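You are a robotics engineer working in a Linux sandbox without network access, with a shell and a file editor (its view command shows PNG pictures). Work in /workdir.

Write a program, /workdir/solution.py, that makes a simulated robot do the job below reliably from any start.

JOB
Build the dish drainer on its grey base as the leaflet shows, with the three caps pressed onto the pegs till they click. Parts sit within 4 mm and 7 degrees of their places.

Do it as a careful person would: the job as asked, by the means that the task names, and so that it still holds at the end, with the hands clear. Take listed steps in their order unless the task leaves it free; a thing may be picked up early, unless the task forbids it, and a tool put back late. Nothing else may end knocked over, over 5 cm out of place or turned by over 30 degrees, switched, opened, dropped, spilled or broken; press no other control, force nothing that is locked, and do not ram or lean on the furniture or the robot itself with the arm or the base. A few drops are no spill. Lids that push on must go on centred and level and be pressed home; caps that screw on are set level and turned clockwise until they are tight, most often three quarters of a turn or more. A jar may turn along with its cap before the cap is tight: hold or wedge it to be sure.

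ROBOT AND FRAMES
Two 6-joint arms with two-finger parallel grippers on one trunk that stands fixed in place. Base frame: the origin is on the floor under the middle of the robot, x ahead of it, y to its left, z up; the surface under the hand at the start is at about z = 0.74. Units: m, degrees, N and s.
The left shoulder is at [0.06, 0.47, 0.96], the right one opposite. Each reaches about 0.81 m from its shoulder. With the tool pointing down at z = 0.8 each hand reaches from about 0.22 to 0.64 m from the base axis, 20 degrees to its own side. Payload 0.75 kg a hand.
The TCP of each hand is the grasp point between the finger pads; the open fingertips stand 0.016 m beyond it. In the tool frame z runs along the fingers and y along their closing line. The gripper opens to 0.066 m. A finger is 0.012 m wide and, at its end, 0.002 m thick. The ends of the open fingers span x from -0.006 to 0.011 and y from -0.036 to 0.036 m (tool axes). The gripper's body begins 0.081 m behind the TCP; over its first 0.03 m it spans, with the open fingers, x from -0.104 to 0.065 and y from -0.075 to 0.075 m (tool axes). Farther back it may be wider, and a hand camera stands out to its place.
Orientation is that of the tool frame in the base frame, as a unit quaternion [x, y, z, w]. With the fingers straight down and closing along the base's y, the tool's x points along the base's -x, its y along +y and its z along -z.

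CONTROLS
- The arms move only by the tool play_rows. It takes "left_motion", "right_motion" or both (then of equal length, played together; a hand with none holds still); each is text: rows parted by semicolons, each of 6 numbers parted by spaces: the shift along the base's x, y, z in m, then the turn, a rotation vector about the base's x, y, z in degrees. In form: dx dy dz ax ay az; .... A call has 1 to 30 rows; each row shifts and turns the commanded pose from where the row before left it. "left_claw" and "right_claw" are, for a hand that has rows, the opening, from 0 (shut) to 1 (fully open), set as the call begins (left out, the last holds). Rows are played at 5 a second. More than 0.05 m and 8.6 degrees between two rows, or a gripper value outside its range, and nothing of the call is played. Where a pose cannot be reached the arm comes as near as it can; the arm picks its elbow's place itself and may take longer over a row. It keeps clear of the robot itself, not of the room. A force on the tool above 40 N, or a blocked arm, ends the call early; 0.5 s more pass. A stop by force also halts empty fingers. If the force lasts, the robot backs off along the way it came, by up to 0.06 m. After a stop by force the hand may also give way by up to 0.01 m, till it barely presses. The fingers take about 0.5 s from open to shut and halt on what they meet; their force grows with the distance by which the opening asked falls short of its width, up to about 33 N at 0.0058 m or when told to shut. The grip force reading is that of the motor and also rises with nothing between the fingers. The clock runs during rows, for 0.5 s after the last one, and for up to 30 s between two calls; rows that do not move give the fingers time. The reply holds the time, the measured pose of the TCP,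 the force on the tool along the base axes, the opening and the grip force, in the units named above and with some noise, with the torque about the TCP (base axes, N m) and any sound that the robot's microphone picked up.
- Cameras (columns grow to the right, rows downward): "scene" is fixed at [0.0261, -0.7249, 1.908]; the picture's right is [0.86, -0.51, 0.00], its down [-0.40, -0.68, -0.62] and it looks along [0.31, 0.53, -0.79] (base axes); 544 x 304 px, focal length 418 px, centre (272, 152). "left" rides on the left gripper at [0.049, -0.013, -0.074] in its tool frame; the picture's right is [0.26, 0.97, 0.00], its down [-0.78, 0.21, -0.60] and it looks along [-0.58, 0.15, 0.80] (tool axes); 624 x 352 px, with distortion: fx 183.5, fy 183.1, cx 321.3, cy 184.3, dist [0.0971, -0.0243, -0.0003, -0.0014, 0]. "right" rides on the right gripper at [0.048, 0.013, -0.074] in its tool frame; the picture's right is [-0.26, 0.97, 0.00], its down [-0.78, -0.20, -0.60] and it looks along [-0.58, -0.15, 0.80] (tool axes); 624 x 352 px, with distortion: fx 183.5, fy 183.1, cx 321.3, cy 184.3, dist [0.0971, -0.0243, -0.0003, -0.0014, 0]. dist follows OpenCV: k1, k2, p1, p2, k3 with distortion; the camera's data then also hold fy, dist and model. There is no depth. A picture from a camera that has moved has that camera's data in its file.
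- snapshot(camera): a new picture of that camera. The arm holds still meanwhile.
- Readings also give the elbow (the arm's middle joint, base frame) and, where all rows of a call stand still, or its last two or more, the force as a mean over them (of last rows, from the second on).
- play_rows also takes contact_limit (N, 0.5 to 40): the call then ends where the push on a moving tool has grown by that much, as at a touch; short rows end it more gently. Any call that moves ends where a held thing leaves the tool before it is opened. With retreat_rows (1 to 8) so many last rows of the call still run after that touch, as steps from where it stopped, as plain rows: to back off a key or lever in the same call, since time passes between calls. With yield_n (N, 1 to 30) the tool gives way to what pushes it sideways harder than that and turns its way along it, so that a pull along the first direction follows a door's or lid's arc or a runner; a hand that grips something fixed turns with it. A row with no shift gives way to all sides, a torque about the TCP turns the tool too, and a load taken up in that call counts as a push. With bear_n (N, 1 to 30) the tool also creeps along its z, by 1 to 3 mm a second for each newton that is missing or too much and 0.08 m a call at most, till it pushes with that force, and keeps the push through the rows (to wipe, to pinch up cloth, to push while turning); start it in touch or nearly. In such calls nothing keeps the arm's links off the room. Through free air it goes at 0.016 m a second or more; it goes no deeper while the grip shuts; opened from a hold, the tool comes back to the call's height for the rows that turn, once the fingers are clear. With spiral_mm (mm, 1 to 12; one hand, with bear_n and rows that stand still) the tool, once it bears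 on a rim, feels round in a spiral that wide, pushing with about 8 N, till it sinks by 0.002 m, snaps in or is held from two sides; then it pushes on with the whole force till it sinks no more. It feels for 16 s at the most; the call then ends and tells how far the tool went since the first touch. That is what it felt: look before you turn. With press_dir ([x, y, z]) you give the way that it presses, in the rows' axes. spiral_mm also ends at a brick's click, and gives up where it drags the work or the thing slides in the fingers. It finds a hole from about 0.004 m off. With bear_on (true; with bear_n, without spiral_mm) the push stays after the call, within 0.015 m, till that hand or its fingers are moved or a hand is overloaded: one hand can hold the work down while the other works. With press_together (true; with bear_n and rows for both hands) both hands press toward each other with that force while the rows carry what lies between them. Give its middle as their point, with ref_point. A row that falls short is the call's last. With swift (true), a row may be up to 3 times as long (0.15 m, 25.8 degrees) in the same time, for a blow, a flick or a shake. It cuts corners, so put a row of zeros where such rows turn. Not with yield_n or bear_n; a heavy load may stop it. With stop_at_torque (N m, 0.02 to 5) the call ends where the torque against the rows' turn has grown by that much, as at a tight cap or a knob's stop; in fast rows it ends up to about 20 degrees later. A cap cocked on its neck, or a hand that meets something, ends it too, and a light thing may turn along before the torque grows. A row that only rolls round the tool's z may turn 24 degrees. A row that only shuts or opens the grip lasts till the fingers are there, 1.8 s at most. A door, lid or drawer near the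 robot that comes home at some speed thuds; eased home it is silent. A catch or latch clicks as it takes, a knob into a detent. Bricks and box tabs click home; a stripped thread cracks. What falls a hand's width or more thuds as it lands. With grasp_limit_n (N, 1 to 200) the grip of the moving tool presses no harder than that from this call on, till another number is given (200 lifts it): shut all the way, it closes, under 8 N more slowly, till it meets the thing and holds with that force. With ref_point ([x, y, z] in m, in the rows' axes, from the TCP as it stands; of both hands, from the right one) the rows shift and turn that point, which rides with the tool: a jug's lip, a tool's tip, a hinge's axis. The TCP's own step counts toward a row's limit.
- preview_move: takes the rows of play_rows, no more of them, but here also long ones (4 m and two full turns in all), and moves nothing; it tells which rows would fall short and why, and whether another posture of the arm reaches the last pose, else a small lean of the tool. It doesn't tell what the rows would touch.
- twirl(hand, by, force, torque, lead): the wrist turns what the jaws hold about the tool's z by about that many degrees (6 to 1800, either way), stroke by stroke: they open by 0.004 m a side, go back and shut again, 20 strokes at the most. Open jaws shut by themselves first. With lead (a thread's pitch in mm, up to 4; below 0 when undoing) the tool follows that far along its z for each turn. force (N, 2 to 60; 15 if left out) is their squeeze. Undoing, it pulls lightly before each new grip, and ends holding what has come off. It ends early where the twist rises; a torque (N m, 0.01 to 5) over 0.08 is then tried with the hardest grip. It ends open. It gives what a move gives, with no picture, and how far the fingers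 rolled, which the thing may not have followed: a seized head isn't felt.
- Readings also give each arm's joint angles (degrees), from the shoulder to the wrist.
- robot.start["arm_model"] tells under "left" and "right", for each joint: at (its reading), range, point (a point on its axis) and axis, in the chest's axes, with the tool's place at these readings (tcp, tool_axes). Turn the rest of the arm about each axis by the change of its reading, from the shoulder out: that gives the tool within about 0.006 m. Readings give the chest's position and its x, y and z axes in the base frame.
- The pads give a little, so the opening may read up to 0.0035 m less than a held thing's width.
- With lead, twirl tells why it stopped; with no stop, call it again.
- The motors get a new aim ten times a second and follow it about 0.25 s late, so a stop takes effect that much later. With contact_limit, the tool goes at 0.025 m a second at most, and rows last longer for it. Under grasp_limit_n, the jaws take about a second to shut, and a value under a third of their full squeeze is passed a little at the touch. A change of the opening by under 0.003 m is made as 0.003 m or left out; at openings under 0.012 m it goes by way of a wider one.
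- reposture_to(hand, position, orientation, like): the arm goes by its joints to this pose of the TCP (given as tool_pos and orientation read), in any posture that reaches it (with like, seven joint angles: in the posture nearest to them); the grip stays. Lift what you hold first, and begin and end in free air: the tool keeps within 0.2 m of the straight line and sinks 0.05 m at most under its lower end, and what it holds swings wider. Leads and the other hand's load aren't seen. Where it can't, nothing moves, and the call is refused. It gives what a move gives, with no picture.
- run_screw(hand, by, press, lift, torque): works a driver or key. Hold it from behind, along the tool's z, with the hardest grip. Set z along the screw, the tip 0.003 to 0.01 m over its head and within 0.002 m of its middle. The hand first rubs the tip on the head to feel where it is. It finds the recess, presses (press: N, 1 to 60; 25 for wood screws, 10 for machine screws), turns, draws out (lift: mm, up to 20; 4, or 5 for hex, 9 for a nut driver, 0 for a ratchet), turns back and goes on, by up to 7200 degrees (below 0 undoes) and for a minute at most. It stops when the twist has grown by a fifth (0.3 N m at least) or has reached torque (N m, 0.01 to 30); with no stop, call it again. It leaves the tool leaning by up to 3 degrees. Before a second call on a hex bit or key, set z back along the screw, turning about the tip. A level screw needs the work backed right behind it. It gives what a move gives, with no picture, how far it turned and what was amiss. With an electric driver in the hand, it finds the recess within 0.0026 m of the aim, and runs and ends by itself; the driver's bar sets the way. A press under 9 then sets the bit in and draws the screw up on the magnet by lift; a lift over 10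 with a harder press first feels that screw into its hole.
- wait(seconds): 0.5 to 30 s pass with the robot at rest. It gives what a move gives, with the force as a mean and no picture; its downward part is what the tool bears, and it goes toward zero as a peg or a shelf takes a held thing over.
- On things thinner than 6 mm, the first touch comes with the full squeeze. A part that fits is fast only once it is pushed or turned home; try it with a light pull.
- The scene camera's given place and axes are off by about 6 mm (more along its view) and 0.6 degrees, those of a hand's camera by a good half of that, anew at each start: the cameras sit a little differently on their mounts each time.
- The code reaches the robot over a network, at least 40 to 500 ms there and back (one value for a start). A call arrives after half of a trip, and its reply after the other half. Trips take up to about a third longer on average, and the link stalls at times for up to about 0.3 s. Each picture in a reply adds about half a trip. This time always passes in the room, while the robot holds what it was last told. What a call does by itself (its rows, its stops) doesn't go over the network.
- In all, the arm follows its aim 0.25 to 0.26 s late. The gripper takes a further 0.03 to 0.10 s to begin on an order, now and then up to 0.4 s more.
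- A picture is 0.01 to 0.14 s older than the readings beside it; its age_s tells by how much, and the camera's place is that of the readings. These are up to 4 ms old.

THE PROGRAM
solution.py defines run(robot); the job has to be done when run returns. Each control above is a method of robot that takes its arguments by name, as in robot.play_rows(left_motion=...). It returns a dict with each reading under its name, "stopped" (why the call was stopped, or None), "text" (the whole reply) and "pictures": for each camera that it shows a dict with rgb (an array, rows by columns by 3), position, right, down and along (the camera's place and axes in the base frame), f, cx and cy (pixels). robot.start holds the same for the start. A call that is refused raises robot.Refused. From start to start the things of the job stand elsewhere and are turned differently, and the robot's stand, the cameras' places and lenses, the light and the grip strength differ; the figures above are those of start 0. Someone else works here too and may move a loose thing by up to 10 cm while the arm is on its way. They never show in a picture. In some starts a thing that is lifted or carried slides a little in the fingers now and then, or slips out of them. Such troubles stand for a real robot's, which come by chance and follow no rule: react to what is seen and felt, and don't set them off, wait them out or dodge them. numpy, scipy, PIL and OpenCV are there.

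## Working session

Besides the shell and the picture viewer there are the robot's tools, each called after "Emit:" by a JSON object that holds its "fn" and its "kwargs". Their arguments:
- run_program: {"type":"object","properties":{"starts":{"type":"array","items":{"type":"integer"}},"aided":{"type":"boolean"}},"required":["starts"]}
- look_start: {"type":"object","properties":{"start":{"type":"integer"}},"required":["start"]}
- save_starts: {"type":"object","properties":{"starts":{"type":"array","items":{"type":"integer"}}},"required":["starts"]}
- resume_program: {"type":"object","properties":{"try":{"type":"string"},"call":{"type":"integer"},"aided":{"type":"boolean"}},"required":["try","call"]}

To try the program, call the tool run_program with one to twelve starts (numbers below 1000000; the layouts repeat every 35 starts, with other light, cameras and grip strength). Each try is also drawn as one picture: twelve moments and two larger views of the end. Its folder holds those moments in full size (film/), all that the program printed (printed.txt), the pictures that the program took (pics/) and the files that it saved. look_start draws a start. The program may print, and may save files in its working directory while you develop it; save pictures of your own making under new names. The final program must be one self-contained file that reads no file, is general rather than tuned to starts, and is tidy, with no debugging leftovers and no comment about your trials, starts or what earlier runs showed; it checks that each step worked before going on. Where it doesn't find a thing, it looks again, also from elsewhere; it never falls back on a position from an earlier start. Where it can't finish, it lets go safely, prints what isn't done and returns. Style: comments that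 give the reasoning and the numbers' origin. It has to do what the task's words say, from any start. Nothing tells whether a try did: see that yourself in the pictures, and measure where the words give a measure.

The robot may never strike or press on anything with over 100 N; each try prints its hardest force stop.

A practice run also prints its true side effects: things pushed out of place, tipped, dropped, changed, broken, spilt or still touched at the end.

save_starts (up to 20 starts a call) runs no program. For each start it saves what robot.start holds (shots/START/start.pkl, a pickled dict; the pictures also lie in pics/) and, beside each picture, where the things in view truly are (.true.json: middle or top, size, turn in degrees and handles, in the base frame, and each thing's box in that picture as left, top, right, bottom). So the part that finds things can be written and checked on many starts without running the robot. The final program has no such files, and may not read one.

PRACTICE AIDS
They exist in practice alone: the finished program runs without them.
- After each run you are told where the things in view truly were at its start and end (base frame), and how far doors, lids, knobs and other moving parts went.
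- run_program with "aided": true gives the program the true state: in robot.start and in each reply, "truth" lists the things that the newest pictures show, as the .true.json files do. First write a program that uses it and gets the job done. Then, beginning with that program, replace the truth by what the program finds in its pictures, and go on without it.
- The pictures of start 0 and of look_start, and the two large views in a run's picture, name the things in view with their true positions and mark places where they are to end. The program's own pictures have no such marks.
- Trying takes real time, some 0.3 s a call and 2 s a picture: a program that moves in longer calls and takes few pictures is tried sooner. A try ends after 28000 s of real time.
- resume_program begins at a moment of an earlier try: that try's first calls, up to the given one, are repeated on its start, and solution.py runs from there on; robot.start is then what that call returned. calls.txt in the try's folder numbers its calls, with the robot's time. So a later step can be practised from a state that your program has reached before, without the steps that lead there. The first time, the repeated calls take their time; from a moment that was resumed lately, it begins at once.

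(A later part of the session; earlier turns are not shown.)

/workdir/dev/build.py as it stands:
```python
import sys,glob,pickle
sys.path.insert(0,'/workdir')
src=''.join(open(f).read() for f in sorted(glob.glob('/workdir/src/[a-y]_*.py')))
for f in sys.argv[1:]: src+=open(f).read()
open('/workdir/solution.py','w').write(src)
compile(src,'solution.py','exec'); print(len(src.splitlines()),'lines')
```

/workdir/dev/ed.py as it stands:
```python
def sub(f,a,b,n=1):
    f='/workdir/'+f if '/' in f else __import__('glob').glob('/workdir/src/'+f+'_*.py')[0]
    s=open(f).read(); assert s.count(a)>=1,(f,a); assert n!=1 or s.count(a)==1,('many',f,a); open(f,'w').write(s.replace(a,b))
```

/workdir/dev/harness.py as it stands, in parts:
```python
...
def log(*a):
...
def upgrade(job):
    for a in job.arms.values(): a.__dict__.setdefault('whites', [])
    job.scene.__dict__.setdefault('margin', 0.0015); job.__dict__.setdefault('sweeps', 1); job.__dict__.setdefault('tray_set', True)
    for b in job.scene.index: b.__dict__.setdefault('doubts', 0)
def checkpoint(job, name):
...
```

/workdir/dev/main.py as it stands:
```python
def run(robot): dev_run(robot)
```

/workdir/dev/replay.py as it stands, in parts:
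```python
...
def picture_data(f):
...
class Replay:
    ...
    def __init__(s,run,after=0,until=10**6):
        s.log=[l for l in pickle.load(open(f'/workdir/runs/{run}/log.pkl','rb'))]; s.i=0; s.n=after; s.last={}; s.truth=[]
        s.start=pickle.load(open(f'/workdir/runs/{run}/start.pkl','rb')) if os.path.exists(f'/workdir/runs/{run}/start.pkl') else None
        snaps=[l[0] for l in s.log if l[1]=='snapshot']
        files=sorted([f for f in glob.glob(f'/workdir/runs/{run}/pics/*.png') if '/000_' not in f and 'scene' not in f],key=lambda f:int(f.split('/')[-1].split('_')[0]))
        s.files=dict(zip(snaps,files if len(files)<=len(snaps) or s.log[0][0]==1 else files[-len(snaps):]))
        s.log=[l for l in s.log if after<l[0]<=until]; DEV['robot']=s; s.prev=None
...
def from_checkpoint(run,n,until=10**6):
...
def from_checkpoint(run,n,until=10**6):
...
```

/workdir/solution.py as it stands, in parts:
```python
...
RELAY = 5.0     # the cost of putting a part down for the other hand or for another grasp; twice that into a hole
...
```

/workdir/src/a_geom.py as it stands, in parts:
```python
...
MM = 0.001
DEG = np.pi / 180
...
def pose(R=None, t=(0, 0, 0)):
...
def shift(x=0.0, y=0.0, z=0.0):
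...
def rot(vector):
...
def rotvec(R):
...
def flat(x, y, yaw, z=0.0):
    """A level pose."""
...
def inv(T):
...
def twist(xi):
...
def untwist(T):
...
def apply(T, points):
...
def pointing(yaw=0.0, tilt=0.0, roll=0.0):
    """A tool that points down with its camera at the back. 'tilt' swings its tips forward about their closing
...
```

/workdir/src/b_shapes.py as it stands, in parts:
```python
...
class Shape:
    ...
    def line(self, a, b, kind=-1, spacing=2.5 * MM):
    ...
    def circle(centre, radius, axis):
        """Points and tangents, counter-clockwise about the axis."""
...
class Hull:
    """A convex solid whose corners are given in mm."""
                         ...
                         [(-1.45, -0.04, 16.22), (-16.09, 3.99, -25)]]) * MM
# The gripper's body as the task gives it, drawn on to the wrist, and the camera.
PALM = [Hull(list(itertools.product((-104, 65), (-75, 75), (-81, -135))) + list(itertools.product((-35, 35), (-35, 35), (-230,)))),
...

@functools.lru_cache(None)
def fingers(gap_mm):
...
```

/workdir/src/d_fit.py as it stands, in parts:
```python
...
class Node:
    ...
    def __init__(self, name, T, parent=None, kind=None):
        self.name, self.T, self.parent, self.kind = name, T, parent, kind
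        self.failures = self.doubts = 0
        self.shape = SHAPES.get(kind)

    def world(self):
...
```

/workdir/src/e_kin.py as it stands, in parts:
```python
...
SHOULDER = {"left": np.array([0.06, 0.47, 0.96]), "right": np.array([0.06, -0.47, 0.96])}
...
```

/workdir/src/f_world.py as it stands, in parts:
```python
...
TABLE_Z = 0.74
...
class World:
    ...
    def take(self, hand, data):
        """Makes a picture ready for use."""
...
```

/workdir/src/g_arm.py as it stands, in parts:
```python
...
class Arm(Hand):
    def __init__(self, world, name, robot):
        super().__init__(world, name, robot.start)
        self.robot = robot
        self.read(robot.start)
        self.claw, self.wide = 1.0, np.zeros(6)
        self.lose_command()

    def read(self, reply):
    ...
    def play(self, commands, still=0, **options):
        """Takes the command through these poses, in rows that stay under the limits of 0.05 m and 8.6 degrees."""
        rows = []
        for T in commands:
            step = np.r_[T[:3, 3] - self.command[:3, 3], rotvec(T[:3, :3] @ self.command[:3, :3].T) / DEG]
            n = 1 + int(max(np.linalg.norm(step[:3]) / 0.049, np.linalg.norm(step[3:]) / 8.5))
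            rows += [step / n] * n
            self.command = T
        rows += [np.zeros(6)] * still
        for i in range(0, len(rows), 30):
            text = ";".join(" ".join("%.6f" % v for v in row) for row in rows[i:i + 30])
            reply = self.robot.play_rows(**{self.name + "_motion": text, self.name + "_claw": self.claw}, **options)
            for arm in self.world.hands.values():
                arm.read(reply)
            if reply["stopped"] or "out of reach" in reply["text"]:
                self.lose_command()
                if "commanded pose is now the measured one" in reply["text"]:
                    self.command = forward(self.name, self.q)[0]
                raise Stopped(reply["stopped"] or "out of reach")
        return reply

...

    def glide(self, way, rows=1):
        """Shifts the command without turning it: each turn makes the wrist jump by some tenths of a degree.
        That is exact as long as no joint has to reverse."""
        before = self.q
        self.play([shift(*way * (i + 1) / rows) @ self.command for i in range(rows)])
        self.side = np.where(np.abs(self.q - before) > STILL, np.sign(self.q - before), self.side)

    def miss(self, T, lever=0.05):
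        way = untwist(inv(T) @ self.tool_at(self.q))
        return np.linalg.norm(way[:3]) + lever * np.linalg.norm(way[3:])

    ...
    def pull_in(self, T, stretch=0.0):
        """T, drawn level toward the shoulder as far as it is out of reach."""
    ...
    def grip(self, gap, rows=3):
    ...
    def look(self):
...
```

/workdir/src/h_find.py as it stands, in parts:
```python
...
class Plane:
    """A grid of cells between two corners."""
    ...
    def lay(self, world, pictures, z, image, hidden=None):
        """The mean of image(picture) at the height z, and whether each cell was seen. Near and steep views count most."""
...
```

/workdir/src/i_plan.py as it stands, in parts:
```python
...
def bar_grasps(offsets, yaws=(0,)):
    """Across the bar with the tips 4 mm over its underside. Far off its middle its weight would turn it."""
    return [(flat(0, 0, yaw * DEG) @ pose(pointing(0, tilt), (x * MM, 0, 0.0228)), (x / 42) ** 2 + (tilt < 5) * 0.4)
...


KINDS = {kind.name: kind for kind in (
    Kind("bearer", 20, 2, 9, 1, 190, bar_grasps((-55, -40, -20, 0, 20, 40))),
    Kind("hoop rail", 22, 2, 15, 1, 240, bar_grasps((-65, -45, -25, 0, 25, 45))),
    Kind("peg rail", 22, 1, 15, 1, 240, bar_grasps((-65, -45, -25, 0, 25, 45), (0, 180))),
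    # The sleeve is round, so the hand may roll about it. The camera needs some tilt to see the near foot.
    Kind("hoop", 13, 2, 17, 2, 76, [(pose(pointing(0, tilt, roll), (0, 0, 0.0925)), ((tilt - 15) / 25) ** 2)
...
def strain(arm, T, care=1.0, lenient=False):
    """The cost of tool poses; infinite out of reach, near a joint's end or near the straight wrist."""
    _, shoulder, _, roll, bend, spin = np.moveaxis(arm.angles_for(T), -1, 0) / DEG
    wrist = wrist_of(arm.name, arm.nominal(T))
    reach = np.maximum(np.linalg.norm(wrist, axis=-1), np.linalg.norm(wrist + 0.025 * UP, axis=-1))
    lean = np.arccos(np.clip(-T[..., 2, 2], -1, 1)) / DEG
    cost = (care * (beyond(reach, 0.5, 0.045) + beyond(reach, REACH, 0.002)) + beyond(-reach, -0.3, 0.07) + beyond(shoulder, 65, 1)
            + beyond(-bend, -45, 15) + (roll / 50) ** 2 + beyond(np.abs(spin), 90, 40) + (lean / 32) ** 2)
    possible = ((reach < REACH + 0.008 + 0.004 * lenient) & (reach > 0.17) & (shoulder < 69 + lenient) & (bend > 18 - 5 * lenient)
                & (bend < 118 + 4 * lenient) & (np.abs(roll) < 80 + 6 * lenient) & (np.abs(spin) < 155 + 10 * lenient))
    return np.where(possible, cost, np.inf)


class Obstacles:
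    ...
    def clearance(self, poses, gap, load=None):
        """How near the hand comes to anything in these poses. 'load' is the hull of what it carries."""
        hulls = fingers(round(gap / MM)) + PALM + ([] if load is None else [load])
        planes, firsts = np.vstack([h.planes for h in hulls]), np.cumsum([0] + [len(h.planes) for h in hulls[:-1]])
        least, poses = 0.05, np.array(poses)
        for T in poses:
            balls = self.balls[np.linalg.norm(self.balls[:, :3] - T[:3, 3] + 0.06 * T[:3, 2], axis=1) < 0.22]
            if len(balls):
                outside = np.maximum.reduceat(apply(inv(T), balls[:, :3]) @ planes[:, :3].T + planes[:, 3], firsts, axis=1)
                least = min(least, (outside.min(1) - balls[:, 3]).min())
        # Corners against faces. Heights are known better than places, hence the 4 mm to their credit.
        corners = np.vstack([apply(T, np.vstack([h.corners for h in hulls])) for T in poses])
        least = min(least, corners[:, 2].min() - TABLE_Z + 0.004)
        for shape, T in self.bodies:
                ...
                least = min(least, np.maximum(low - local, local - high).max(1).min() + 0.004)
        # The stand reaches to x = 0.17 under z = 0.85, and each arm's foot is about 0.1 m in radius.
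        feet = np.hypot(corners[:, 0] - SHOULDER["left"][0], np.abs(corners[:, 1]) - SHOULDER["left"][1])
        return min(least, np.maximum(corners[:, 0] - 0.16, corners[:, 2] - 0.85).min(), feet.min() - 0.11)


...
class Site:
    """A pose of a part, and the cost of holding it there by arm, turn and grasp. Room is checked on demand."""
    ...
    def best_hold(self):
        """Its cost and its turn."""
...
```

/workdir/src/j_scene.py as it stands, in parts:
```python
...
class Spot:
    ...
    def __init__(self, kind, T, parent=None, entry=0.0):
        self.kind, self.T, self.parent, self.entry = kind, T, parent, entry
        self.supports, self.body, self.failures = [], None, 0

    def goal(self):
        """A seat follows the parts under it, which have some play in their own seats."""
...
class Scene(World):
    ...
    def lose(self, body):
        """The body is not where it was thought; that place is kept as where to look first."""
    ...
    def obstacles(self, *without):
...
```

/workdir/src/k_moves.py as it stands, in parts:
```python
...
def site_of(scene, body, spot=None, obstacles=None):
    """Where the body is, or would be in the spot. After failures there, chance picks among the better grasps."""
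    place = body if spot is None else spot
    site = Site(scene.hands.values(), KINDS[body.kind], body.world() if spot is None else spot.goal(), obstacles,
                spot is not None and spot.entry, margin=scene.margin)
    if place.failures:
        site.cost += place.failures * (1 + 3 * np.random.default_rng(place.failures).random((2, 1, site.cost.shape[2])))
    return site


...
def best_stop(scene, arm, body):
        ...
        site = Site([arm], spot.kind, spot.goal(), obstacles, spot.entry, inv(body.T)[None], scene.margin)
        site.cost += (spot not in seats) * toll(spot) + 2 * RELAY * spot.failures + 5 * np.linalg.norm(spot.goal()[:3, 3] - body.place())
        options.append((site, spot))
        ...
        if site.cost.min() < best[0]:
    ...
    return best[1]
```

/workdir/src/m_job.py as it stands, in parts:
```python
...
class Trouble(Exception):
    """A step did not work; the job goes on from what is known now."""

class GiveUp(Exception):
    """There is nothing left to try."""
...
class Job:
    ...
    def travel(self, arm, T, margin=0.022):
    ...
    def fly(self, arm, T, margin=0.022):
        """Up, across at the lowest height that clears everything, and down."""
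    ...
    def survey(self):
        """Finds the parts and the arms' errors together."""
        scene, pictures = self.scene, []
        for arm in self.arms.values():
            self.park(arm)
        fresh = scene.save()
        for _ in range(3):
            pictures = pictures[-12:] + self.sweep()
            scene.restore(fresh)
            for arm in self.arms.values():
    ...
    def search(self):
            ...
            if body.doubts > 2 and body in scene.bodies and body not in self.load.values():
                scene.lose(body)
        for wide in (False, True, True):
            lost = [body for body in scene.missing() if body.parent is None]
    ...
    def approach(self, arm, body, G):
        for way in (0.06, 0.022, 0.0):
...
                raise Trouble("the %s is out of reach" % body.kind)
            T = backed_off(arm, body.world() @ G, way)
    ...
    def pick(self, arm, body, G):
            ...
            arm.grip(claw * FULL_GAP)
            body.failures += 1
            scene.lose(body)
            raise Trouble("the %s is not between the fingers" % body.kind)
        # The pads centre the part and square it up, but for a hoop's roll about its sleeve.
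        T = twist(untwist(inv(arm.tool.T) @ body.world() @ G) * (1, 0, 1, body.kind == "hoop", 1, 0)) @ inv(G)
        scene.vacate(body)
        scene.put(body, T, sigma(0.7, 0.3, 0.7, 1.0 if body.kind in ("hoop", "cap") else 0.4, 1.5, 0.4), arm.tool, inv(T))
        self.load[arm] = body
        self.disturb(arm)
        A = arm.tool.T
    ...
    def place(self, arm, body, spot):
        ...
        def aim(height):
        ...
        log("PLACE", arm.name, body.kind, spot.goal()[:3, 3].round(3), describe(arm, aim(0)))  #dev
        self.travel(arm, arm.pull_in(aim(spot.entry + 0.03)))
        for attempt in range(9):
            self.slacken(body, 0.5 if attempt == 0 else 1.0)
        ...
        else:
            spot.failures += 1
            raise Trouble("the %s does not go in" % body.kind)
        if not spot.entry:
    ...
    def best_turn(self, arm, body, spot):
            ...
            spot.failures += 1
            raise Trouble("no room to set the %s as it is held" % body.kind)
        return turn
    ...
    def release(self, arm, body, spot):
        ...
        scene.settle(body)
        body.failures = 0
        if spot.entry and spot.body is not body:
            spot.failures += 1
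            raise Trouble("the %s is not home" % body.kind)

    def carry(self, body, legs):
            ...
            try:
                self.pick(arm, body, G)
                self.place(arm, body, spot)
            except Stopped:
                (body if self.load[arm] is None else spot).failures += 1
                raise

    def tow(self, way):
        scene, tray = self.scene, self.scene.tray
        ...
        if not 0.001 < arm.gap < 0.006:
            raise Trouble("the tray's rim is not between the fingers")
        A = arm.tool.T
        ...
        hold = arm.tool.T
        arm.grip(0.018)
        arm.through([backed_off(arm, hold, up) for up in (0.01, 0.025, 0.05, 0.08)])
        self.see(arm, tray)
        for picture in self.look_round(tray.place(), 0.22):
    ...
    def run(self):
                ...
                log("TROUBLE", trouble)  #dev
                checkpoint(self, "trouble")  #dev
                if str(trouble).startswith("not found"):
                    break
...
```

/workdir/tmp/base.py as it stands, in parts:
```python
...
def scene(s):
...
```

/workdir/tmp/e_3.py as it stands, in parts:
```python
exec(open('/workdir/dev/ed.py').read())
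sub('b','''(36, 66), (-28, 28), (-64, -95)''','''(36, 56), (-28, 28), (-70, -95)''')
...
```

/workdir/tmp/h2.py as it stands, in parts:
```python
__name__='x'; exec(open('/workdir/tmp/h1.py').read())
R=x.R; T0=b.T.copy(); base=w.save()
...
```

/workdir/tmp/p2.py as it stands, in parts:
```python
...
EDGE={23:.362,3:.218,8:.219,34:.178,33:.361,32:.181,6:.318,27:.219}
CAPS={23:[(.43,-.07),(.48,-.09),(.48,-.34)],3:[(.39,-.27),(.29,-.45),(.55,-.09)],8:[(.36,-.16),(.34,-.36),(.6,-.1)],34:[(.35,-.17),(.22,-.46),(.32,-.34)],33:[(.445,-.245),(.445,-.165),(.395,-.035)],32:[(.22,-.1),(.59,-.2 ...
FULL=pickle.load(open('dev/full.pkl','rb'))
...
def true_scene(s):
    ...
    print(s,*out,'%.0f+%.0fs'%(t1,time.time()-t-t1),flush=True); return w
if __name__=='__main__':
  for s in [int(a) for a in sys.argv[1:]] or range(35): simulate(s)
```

```bash
cd /workdir/tmp; export OMP_NUM_THREADS=1; cat > p3.py <<'EOF'
from p2 import *
def topview(w,k=520,title=''):
    im=np.full((int(.75*k),int(1.5*k),3),255,np.uint8)
    def px(p): return (int((.75-p[1])*k),int((.85-p[0])*k))
    for s in SHOULDER.values():
        for r,c in((.59,(200,200,255)),(.70,(150,150,255))): cv2.circle(im,px(s),int(r*k),c,1,cv2.LINE_AA)
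    cv2.line(im,px((w.edge,-1)),px((w.edge,1)),(0,0,0),1)
    for b in w.bodies:
        lo,hi=b.shape.low,b.shape.high
        P=apply(b.world(),[(lo[0],lo[1],0),(hi[0],lo[1],0),(hi[0],hi[1],0),(lo[0],hi[1],0)])
        col={'cap':(255,0,0),'cup':(160,160,0),'hoop':(0,150,0),'peg':(0,120,255),'tray':(90,90,90),'holder':(0,60,120)}.get(b.kind,(0,170,220))
        cv2.polylines(im,[np.array([px(p) for p in P])],True,col,2 if b.kind in('cap','peg') else 1,cv2.LINE_AA)
    cv2.putText(im,title,(5,20),0,.7,(0,0,0),2)
    return im
if __name__=='__main__':
    cv2.imwrite('/workdir/tmp/o.png',np.hstack([topview(true_scene(int(a)),title=a) for a in sys.argv[1:]]))
EOF
python3 p3.py 30 34; cat > p4.py <<'EOF'
from p2 import *
for s,kind in((34,'hoop rail'),(30,'hoop'),(23,'hoop rail'),(23,'hoop'),(15,'cap'),(25,'hoop'),(33,'hoop')):
    w=true_scene(s)
    for b in w.parts[kind]:
        others=[o for o in w.parts[kind] if o is not b]
        st=site_of(w,b,None,w.obstacles(b,*others,*(w.parts['hoop']+w.parts['peg'] if kind=='cap' else []))); r=st.cost.min(); c=st.best_hold()[0]
        if c>6: print(s,kind,b.place().round(3),'dist',[round(float(np.linalg.norm((b.place()-x)[:2])),3) for x in SHOULDER.values()],'rough %.1f checked %.1f'%(r,c))
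EOF
python3 p4.py
```

```text
34 hoop rail [0.218 0.097 0.74 ] dist [0.405, 0.589] rough 0.0 checked inf
30 hoop [ 0.653 -0.109  0.745] dist [0.829, 0.694] rough 4.6 checked inf
15 cap [ 0.709 -0.127  0.74 ] dist [0.882, 0.734] rough inf checked inf
```

View /workdir/tmp/o.png

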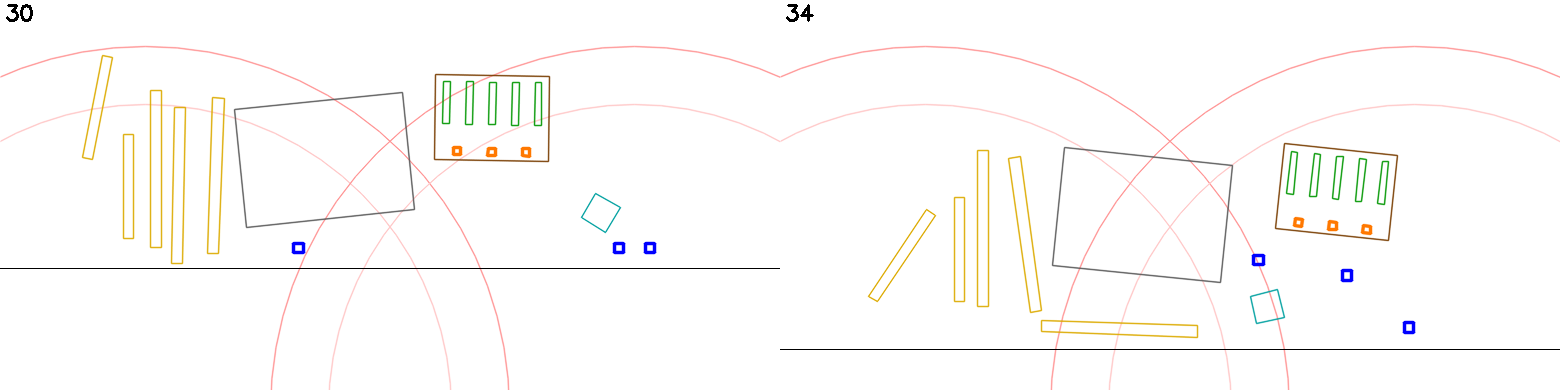

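```bash
cd /workdir; cat > dev/probe.py <<'EOF'
def experiment(self):
    self.survey(); checkpoint(self, 'survey')
    L, R = self.arms.values()
    self.travel(L, pose(pointing(-90), (0.30, 0.13, 0.93))); L.grip(0.035)
    def feasible(arm, T):
        rows = []; C = arm.command
        for P in (shift(0, 0, 0.93 - T[2, 3]) @ T, T):
            rows.append(np.r_[P[:3, 3] - C[:3, 3], rotvec(P[:3, :3] @ C[:3, :3].T) / DEG]); C = P
        r = arm.robot.r.preview_move(**{arm.name + '_motion': ';'.join(' '.join('%.5f' % v for v in row) for row in rows)})
        return r['text']
    log(feasible(L, pose(pointing(-90), (0.26, 0.13, 0.763)))[:400]); log(feasible(L, pose(pointing(-90), (0.18, 0.13, 0.763)))[:400])
    for yaw, tilt, roll, z, y in ((-90, 0, 0, .763, .13), (-90, 0, 0, .773, .13), (-90, 0, 0, .783, .13), (-90, 0, 0, .80, .13), (-90, 12, 0, .763, .13), (-90, 25, 0, .763, .13), (-90, -15, 0, .763, .13), (-90, 0, -12, .763, .13), (0, 0, 0, .763, .13), (-45, 0, 0, .763, .13), (-45, 20, 0, .763, .0), (-90, 20, 0, .763, .0), (-90, 0, 0, .763, .25)):
        lo, hi = 0.12, 0.28
        for i in range(6):
            x = (lo + hi) / 2
            if 'short' in feasible(L, pose(pointing(yaw, tilt, roll), (x, y, z))).replace('none falls short', '').replace('no row', ''): lo = x
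            else: hi = x
        log('STAND', yaw, tilt, roll, z, y, 'min x %.3f' % hi)
    self.fly(R, pose(pointing(90, 45), (0.40, -0.13, 0.97)))
    out = []
    for yaw in (0, -90, -45):
        self.fly(L, pose(pointing(yaw), (0.40, 0.10, 0.90)))
        p = R.look(); im = cv2.resize(p.rgb.astype(np.uint8)[..., ::-1], None, fx=3, fy=3, interpolation=cv2.INTER_CUBIC)
        out.append((im, inv(R.camera.world()) @ L.tool.T, p.focal, p.centre, p.dist))
    pickle.dump(out, open('hand.pkl', 'wb'))
Job.run = experiment
EOF
python3 dev/build.py dev/harness.py dev/probe.py dev/main.py
```

```text
2668 lines
```

Emit:
{"fn": "run_program", "kwargs": {"starts": [69], "aided": true}}

```text
start 69: the program ran to its end; ended at 112 s after 130 calls; force stops 0; side effects: none; picture: runs/035_start69/film.png
truly, at the start (base frame, m): drainer base middle [0.436, 0.053, 0.75], turned 84.0 degrees; notched bearer middle [0.37, 0.405, 0.753], turned -90.0 degrees; notched bearer middle [0.358, 0.515, 0.753], turned -124.0 degrees; hoop rail middle [0.218, 0.097, 0.754], turned 88.0 degrees; hoop rail middle [0.399, 0.278, 0.754], turned 8.0 degrees; peg rail middle [0.411, 0.36, 0.761], turned -180.0 degrees; plate hoop middle [0.517, -0.235, 0.794], turned -96.0 degrees; plate hoop middle [0.513, -0.279, 0.794], turned -96.0 degrees; plate hoop middle [0.508, -0.323, 0.794], turned -96.0 degrees; plate hoop middle [0.503, -0.367, 0.794], turned -96.0 degrees; plate hoop middle [0.499, -0.41, 0.794], turned -96.0 degrees; glass peg middle [0.422, -0.248, 0.8], turned -96.0 degrees; glass peg middle [0.416, -0.313, 0.8], turned -96.0 degrees; glass peg middle [0.409, -0.379, 0.8], turned -96.0 degrees; cutlery cup middle [0.26, -0.187, 0.785],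 turned 103.0 degrees; peg cap middle [0.346, -0.166, 0.749], turned 175.0 degrees
truly, at the end (base frame, m): drainer base middle [0.436, 0.053, 0.75], turned 84.0 degrees; notched bearer middle [0.37, 0.405, 0.753], turned -90.0 degrees; notched bearer middle [0.358, 0.515, 0.753], turned -124.0 degrees; hoop rail middle [0.218, 0.097, 0.754], turned 88.0 degrees; hoop rail middle [0.399, 0.278, 0.754], turned 8.0 degrees; peg rail middle [0.411, 0.36, 0.761], turned -180.0 degrees; plate hoop middle [0.517, -0.235, 0.794], turned -96.0 degrees; plate hoop middle [0.513, -0.279, 0.794], turned -96.0 degrees; plate hoop middle [0.508, -0.323, 0.794], turned -96.0 degrees; plate hoop middle [0.503, -0.367, 0.794], turned -96.0 degrees; plate hoop middle [0.499, -0.41, 0.794], turned -96.0 degrees; glass peg middle [0.422, -0.248, 0.8], turned -96.0 degrees; glass peg middle [0.416, -0.313, 0.8], turned -96.0 degrees; glass peg middle [0.409, -0.379, 0.8], turned -96.0 degrees; peg cap middle [0.314, -0.341, 0.749], turned 18.0 degrees; peg cap middle [0.219, -0.455, 0.749], turned -143.0 degrees
50 JUDGE BAD br245.6 br354.5 hl223.0 hl228.7 pl303.8 hp197.3 hp238.8 hp281.0 hp323.8 hp366.0 pg226.3 pg287.0 pg350.2 cp333.4 cp458.2 calls 50 t None cpu 27
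```

```bash
cd /workdir; grep -A40 "CK survey" runs/035_start69/log.txt | cut -c1-260 | head -24; cat > tmp/h1.py <<'EOF'
exec(open('/workdir/dev/replay.py').read())
D=pickle.load(open('runs/035_start69/hand.pkl','rb')); ims=[]
for im,T,f,c,dist in D:
    im=np.clip((im/255.)**.55*255,0,255).astype(np.uint8)
    def pr(P): return ((cv2.projectPoints(apply(T,P),np.zeros(3),np.zeros(3),np.array([[f[0],0,c[0]],[0,f[1],c[1]],[0,0,1]]),dist)[0][:,0]+.5)*3-.5)
    B=np.array(list(itertools.product((-104,65),(-75,75),(-81,-111))))*MM
    for i,j in itertools.combinations(range(8),2):
        if (B[i]!=B[j]).sum()==1: cv2.polylines(im,[pr(np.linspace(B[i],B[j],10)).astype(np.int32)],False,(0,0,255),1,cv2.LINE_AA)
    for P,col in(((0,0,0),(0,255,0)),((49,-13,-74),(255,0,0))): cv2.circle(im,tuple(pr([np.array(P)*MM])[0].astype(int)),4,col,-1)
    u=pr([np.array([-15,0,-70])*MM])[0].astype(int); x0=max(u[0]-290,0); y0=int(np.clip(u[1]-300,0,1056-560)); ims.append(im[y0:y0+560,x0:x0+580])
cv2.imwrite('tmp/o.png',np.hstack(ims))
EOF
python3 tmp/h1.py
```

```text
37 CK survey t None
42 every row is in reach
42 left hand would fall short: row 2 (row 2: the arm would meet the robot's body; short by 0.091 m and 0.0 degrees; no clear posture reaches the last pose from here)
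42 STAND -90 0 0 0.763 0.13 min x 0.225
42 STAND -90 0 0 0.773 0.13 min x 0.225
42 STAND -90 0 0 0.783 0.13 min x 0.223
42 STAND -90 0 0 0.8 0.13 min x 0.220
42 STAND -90 12 0 0.763 0.13 min x 0.253
42 STAND -90 25 0 0.763 0.13 min x 0.255
42 STAND -90 -15 0 0.763 0.13 min x 0.255
42 STAND -90 0 -12 0.763 0.13 min x 0.213
42 STAND 0 0 0 0.763 0.13 min x 0.208
42 STAND -45 0 0 0.763 0.13 min x 0.230
42 STAND -45 20 0 0.763 0.0 min x 0.260
42 STAND -90 20 0 0.763 0.0 min x 0.253
42 STAND -90 0 0 0.763 0.25 min x 0.223
50 JUDGE BAD br245.6 br354.5 hl223.0 hl228.7 pl303.8 hp197.3 hp238.8 hp281.0 hp323.8 hp366.0 pg226.3 pg287.0 pg350.2 cp333.4 cp458.2 calls 50 t None cpu 27
```

View /workdir/tmp/o.png

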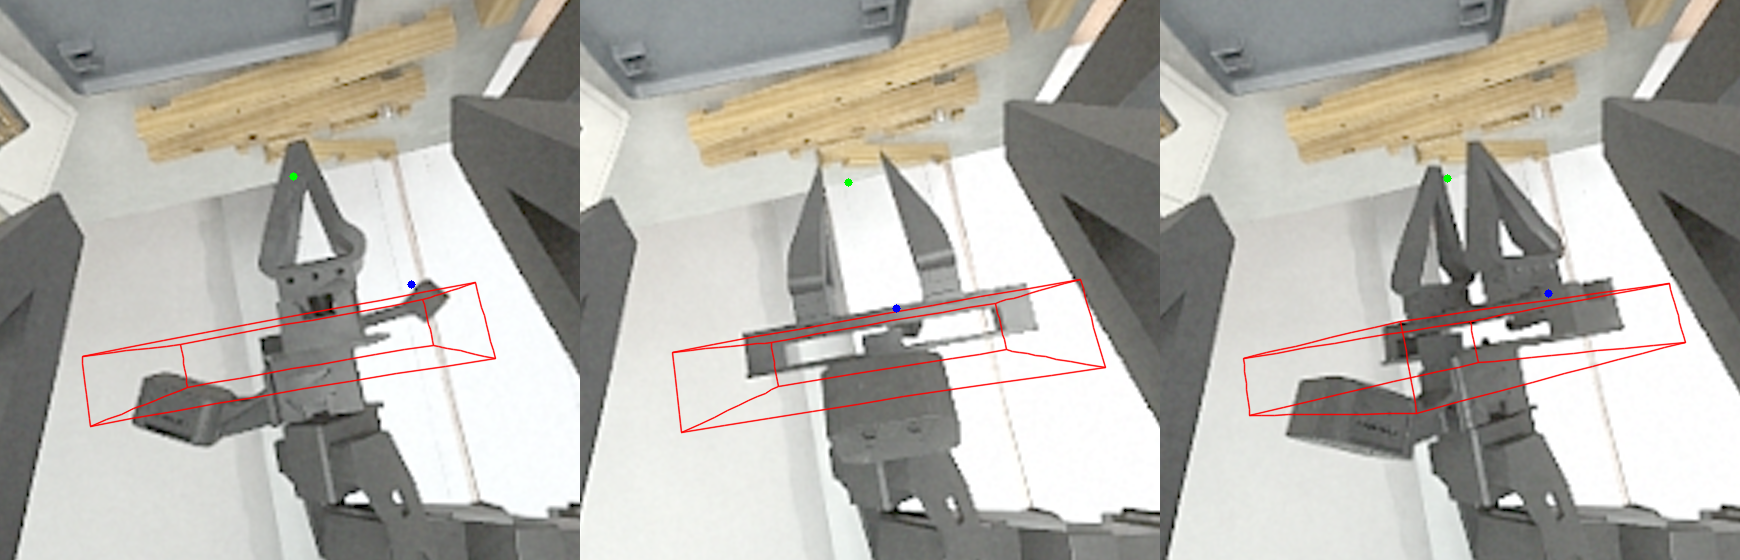

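```bash
cd /workdir; cat > tmp/e_4.py <<'EOF'
exec(open('/workdir/dev/ed.py').read())
s=open('/workdir/src/b_shapes.py').read()
a,b=s.index("# The gripper's body as the task gives it"),s.index("@functools.lru_cache")
s=s[:a]+'''# The box that the task gives round the gripper's body. The body itself is a cross, as the other hand's camera
# shows: the fingers' rail, the small camera on its stalk, the large housing opposite, and the trunk up to the wrist.
PALM_BOX = np.array(list(itertools.product((-104, 65), (-75, 75), (-81, -111)))) * MM
PALM = [Hull(itertools.product((-18, 15), (-75, 75), (-71, -103))),
        Hull((x, y, z) for y in (-27, 27) for x, z in ((57, -68), (67, -80), (54, -99), (15, -112), (15, -88))),
        Hull(itertools.product((-104, -28), (-30, 30), (-90, -145))),
        Hull([*itertools.product((-30, 26), (-35, 35), (-85,)), *itertools.product((-35, 35), (-35, 35), (-230,))])]


'''+s[b:]
open('/workdir/src/b_shapes.py','w').write(s)
sub('i','''        # The stand reaches to x = 0.17 under z = 0.85, and each arm's foot is about 0.1 m in radius.
        feet = np.hypot(corners[:, 0] - SHOULDER["left"][0], np.abs(corners[:, 1]) - SHOULDER["left"][1])
        return min(least, np.maximum(corners[:, 0] - 0.16, corners[:, 2] - 0.85).min(), feet.min() - 0.11)
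''','''        # The robot keeps the whole box round the gripper off its stand, by these limits (from preview_move),
        # and each arm's foot is about 0.1 m in radius.
        x, y, z = np.vstack([corners] + [apply(T, PALM_BOX) for T in poses]).T
        feet = np.hypot(x - SHOULDER["left"][0], np.abs(y) - SHOULDER["left"][1])[:len(corners)]
        return min(least, np.maximum(x - 0.152, z - 0.88).min(), np.maximum(x - 0.175, z - 0.835).min(), feet.min() - 0.11)
''')
sub('i','''    possible = ((reach''','''    for failed in arm.failed:   # holds within some 5 cm and 25 degrees of one that has failed are shunned
        cost = cost + 8 * np.exp(-((((T - failed) * (1, 1, 1, 12)) / 0.6) ** 2).sum((-2, -1)))
    possible = ((reach''')
sub('i','''    """Across the bar with the tips 4 mm over its underside. Far off its middle its weight would turn it."""
    return [(flat(0, 0, yaw * DEG) @ pose(pointing(0, tilt), (x * MM, 0, 0.0228)), (x / 42) ** 2 + (tilt < 5) * 0.4)
            for yaw in yaws for x in offsets for tilt in (-15, 0, 12, 22, 31, 39, 47)]
''','''    """Across the bar with the tips 4 mm over its underside. Far off its middle its weight would turn it.
    Right by the stand the hand has to lean sideways; the pads then roll the bar till it lies square in them."""
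    square = [(pose(pointing(0, tilt), (x * MM, 0, 0.0228)), (x / 42) ** 2 + (tilt < 5) * 0.4)
              for x in offsets for tilt in (-15, 0, 12, 22, 31, 39, 47)]
    leaning = [(pose(pointing(0, 0, roll), (x * MM, 0, 0.012)) @ shift(0, 0, -0.0164), 20.0) for x in (-25, 0) for roll in (-20, 20)]
    return [(flat(0, 0, yaw * DEG) @ G, cost) for yaw in yaws for G, cost in square + leaning]
''')
sub('k','''    """Where the body is, or would be in the spot. After failures there, chance picks among the better grasps."""
    place = body if spot is None else spot
    site = Site(scene.hands.values(), KINDS[body.kind], body.world() if spot is None else spot.goal(), obstacles,
                spot is not None and spot.entry, margin=scene.margin)
    if place.failures:
        site.cost += place.failures * (1 + 3 * np.random.default_rng(place.failures).random((2, 1, site.cost.shape[2])))
    return site
''','''    """Where the body is, or would be in the spot."""
    return Site(scene.hands.values(), KINDS[body.kind], body.world() if spot is None else spot.goal(), obstacles,
                spot is not None and spot.entry, margin=scene.margin)
''')
sub('k',''' + 2 * RELAY * spot.failures + 5 *''',''' + 5 *''')
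sub('d','''self.failures = self.doubts = 0''','''self.doubts = 0''')
sub('j','''self.supports, self.body, self.failures = [], None, 0''','''self.supports, self.body = [], None''')
sub('g','''        self.claw, self.wide = 1.0, np.zeros(6)
''','''        self.claw, self.wide, self.hold, self.failed = 1.0, np.zeros(6), None, []
''')
s=open('/workdir/src/g_arm.py').read()
a,b=s.index("    def glide("),s.index("    def miss(")
open('/workdir/src/g_arm.py','w').write(s[:a]+s[b:])
sub('m','''class GiveUp(Exception):''','''class Failed(Trouble):
    """A step did not work, and the hold may be to blame."""


class GiveUp(Exception):''')
sub('m','''            if np.isinf(strain(arm, body.world() @ G, lenient=True)):
''','''            arm.hold = body.world() @ G
            if np.isinf(strain(arm, arm.hold, lenient=True)):
''')
sub('m','''            body.failures += 1
            scene.lose(body)
            raise Trouble("the %s is not between''','''            scene.lose(body)
            raise Failed("the %s is not between''')
sub('m','''            spot.failures += 1
            raise Trouble("the %s does not go in"''','''            raise Failed("the %s does not go in"''')
sub('m','''            spot.failures += 1
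            raise Trouble("no room to set''','''            raise Trouble("no room to set''')
sub('m','''        body.failures = 0
        if spot.entry and spot.body is not body:
            spot.failures += 1
            raise Trouble("the %s is not home" % body.kind)
''','''        if spot.entry and spot.body is not body:
            raise Failed("the %s is not home" % body.kind)
        arm.hold = None
''')
sub('m','''        self.travel(arm, arm.pull_in(aim(spot.entry + 0.03)))
''','''        arm.hold = aim(0)
        self.travel(arm, arm.pull_in(aim(spot.entry + 0.03)))
''')
sub('m','''            try:
                self.pick(arm, body, G)
                self.place(arm, body, spot)
            except Stopped:
                (body if self.load[arm] is None else spot).failures += 1
                raise
''','''            self.pick(arm, body, G)
            self.place(arm, body, spot)
''')
sub('m','''                body.failures += 1
                raise Trouble("no room to put the %s aside" % body.kind)
''','''                raise GiveUp("no room to put the %s aside" % body.kind)
''')
sub('m','''            raise Trouble("the tray's rim is not''','''            raise Failed("the tray's rim is not''')
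sub('m','''        arm.grip(0.018)
''','''        arm.grip(0.018)
        arm.hold = None
''')
sub('m','''                checkpoint(self, "trouble")  #dev
''','''                for arm in self.arms.values():
                    if arm.hold is not None and isinstance(trouble, (Failed, Stopped)):
                        arm.failed.append(arm.hold)
                    arm.hold = None
                checkpoint(self, "trouble")  #dev
''')
sub('m','''        T = twist(untwist(inv(arm.tool.T) @ body.world() @ G) * (1, 0, 1, body.kind == "hoop", 1, 0)) @ inv(G)
''','''        T = twist(untwist(inv(arm.tool.T) @ body.world() @ G) * (1, 0, 1, body.kind == "hoop", 1, 0)) @ inv(G)
        if body.shape.boxes:
            turn = rot(np.cross(T[:3, 1], (0, np.sign(T[1, 1]), 0)))
            T = pose(turn @ T[:3, :3], T[:3, 3] * (1, 0, 1))
''')
sub('dev/harness.py','''    for a in job.arms.values(): a.__dict__.setdefault('whites', [])
''','''    for a in job.arms.values(): a.__dict__.setdefault('whites', []); a.__dict__.setdefault('failed', []); a.__dict__.setdefault('hold', None)
''')
EOF
python3 tmp/e_4.py; python3 - <<'EOF'
s=open('/workdir/tmp/h1.py').read()
a,b=s.index("    B=np.array"),s.index("    for P,col")
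s=s[:a]+"    for h,col in zip(PALM+fingers(35),[(0,0,255),(0,200,0),(255,0,0),(0,200,200)]+[(255,0,255)]*4): cv2.polylines(im,[cv2.convexHull(pr(h.corners).astype(np.int32))],True,col,1,cv2.LINE_AA)\n"+s[b:]
open('/workdir/tmp/h1.py','w').write(s)
EOF
python3 tmp/h1.py; cd tmp; sed -i 's/^EDGE={/CAPS0=1;EDGE={/; s/34:\[(.35,-.17),(.22,-.46),(.32,-.34)\]/34:[(.346,-.166),(.219,-.455),(.314,-.341)]/' p2.py; OMP_NUM_THREADS=1 python3 p2.py 30 34 & OMP_NUM_THREADS=1 python3 p2.py 23 15; wait
```

```text
23 inf [0. 0. 0.] 0 room 0.147 (16) T[0.62 0.1 ] -90 | br:2L FAIL 3+0s
30 177 [-0.118 -0.025 0.] 0 room 0.080 (5) aside cap [0.51 0.55] tow 0 T[0.42 0.1 ] -84 | br:4L 0L hl:1L 1L pl:2L hp:15RL 10R 7R 6R 11R pg:21RL 21RL 13R cp:4L 15RL 15RL cp:5R 31+6s
15 742 [-0.045 0. 0.] 0 room 0.045 (16) tow 0 T[0.46 0.14] -86 | br:3L 0L hl:1L 1L pl:3L hp:16RL 16RL 11R 7R 5R pg:13L 19RL 19RL cp:11RL 11RL FAIL 47+4s
34 692 [-0.064 -0.05 0.] 3.141592653589793 room 0.128 (16) aside cup [ 0.34 -0.22] aside cap [0.54 0.24] tow 1 T[0.37 0.  ] -96 | br:8LR 1L hl:2L 22L pl:4L hp:5R 2R 1R 0R 0R pg:10R 5R 2R cp:6R 4L FAIL 92+6s
```

View /workdir/tmp/o.png

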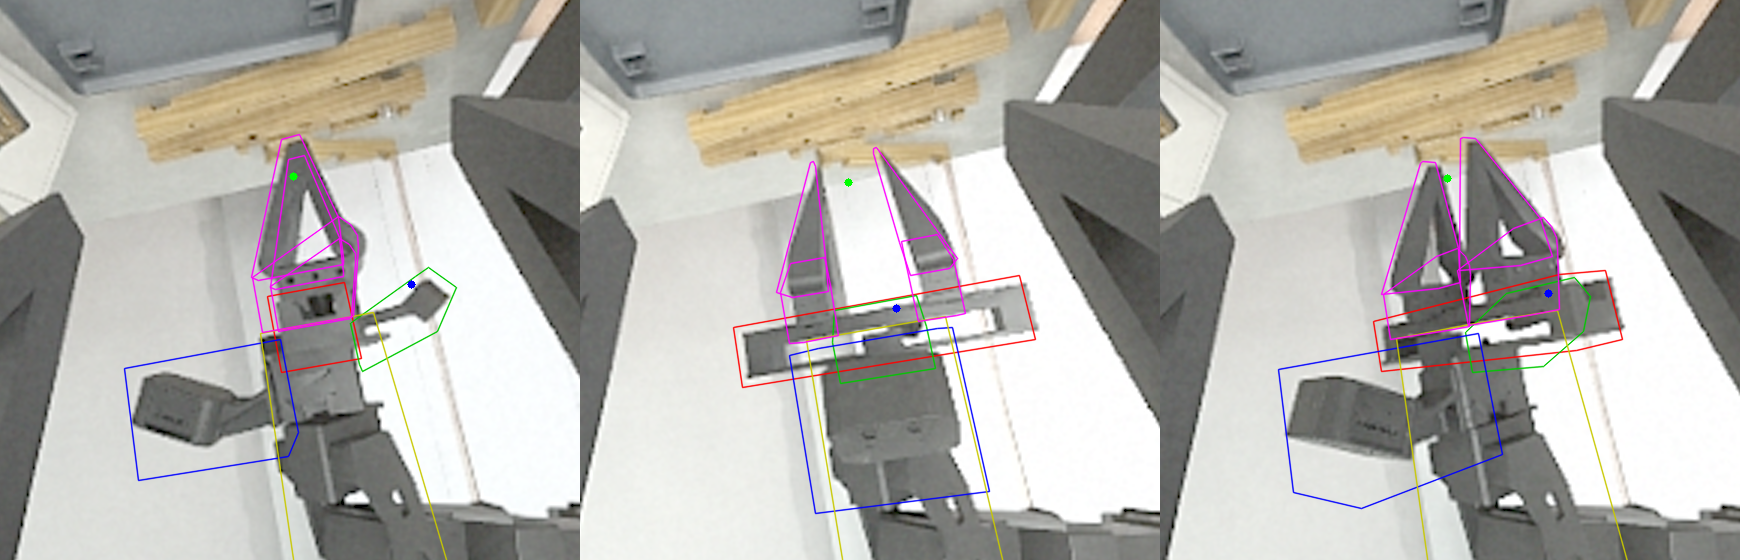

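```bash
cd /workdir; export OMP_NUM_THREADS=1; cat > tmp/t5.py <<'EOF'
exec(open('/workdir/dev/replay.py').read())
out=[]
for run in sys.argv[2:]:
    job=from_checkpoint(run,37); w=job.scene; upgrade(job)
    L=pickle.load(open(f'runs/{run}/log.pkl','rb')); r=Replay(run,0,37); P=[]
    for n,name,kw,rep in r.log:
        if name=='play_rows':
            for a in w.hands.values(): a.read(rep)
        elif kw['camera']!='scene': P.append(w.take(w.hands[kw['camera']],picture_data(r.files[n])))
    A=Plane((0.1,-1.),(1.05,1.1),.005)
    im=np.dstack([A.lay(w,P,TABLE_Z,lambda p:np.ascontiguousarray(p.rgb[...,c]))[0] for c in (2,1,0)]); bare,seen=A.lay(w,P,TABLE_Z,lambda p:p.bare.astype(np.float32))
    im=np.ascontiguousarray((im*(seen>.02)[...,None])[::-1,::-1].astype(np.uint8)); px=lambda p:(int((1.1-p[1])/.005),int((1.05-p[0])/.005))
    cv2.rectangle(im,px(w.table[0]),px(w.table[1]),(0,0,255),1); cv2.putText(im,run[4:],(5,15),0,.5,(0,255,0),1); out.append(im)
cv2.imwrite(sys.argv[1],np.vstack([np.hstack(out[i:i+2]) for i in range(0,len(out),2)]))
EOF
python3 tmp/t5.py tmp/oa.png 032_start35 032_start36 032_start37 032_start40 032_start41 032_start43 032_start45 033_start47 & python3 tmp/t5.py tmp/ob.png 033_start48 033_start49 033_start50 033_start52 033_start53 033_start54 033_start55 035_start69; wait; python3 -c "
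import cv2,numpy as np
cv2.imwrite('/workdir/tmp/o.png',np.hstack([cv2.imread('/workdir/tmp/o%s.png'%k) for k in 'ab']))"
```

```text
Traceback (most recent call last):
  File "/workdir/tmp/t5.py", line 4, in <module>
    job=from_checkpoint(run,37); w=job.scene; upgrade(job)
  File "<string>", line 37, in from_checkpoint
FileNotFoundError: [Errno 2] No such file or directory: '/workdir/runs/033_start52/ck0037.pkl'
[ WARN:0@0.017] global loadsave.cpp:275 findDecoder imread_('/workdir/tmp/ob.png'): can't open/read file: check file path/integrity
Traceback (most recent call last):
  File "<string>", line 3, in <module>
    cv2.imwrite('/workdir/tmp/o.png',np.hstack([cv2.imread('/workdir/tmp/o%s.png'%k) for k in 'ab']))
                                     ~~~~~~~~~^^^^^^^^^^^^^^^^^^^^^^^^^^^^^^^^^^^^^^^^^^^^^^^^^^^^^^
ValueError: all the input arrays must have same number of dimensions, but the array at index 0 has 3 dimension(s) and the array at index 1 has 1 dimension(s)
```

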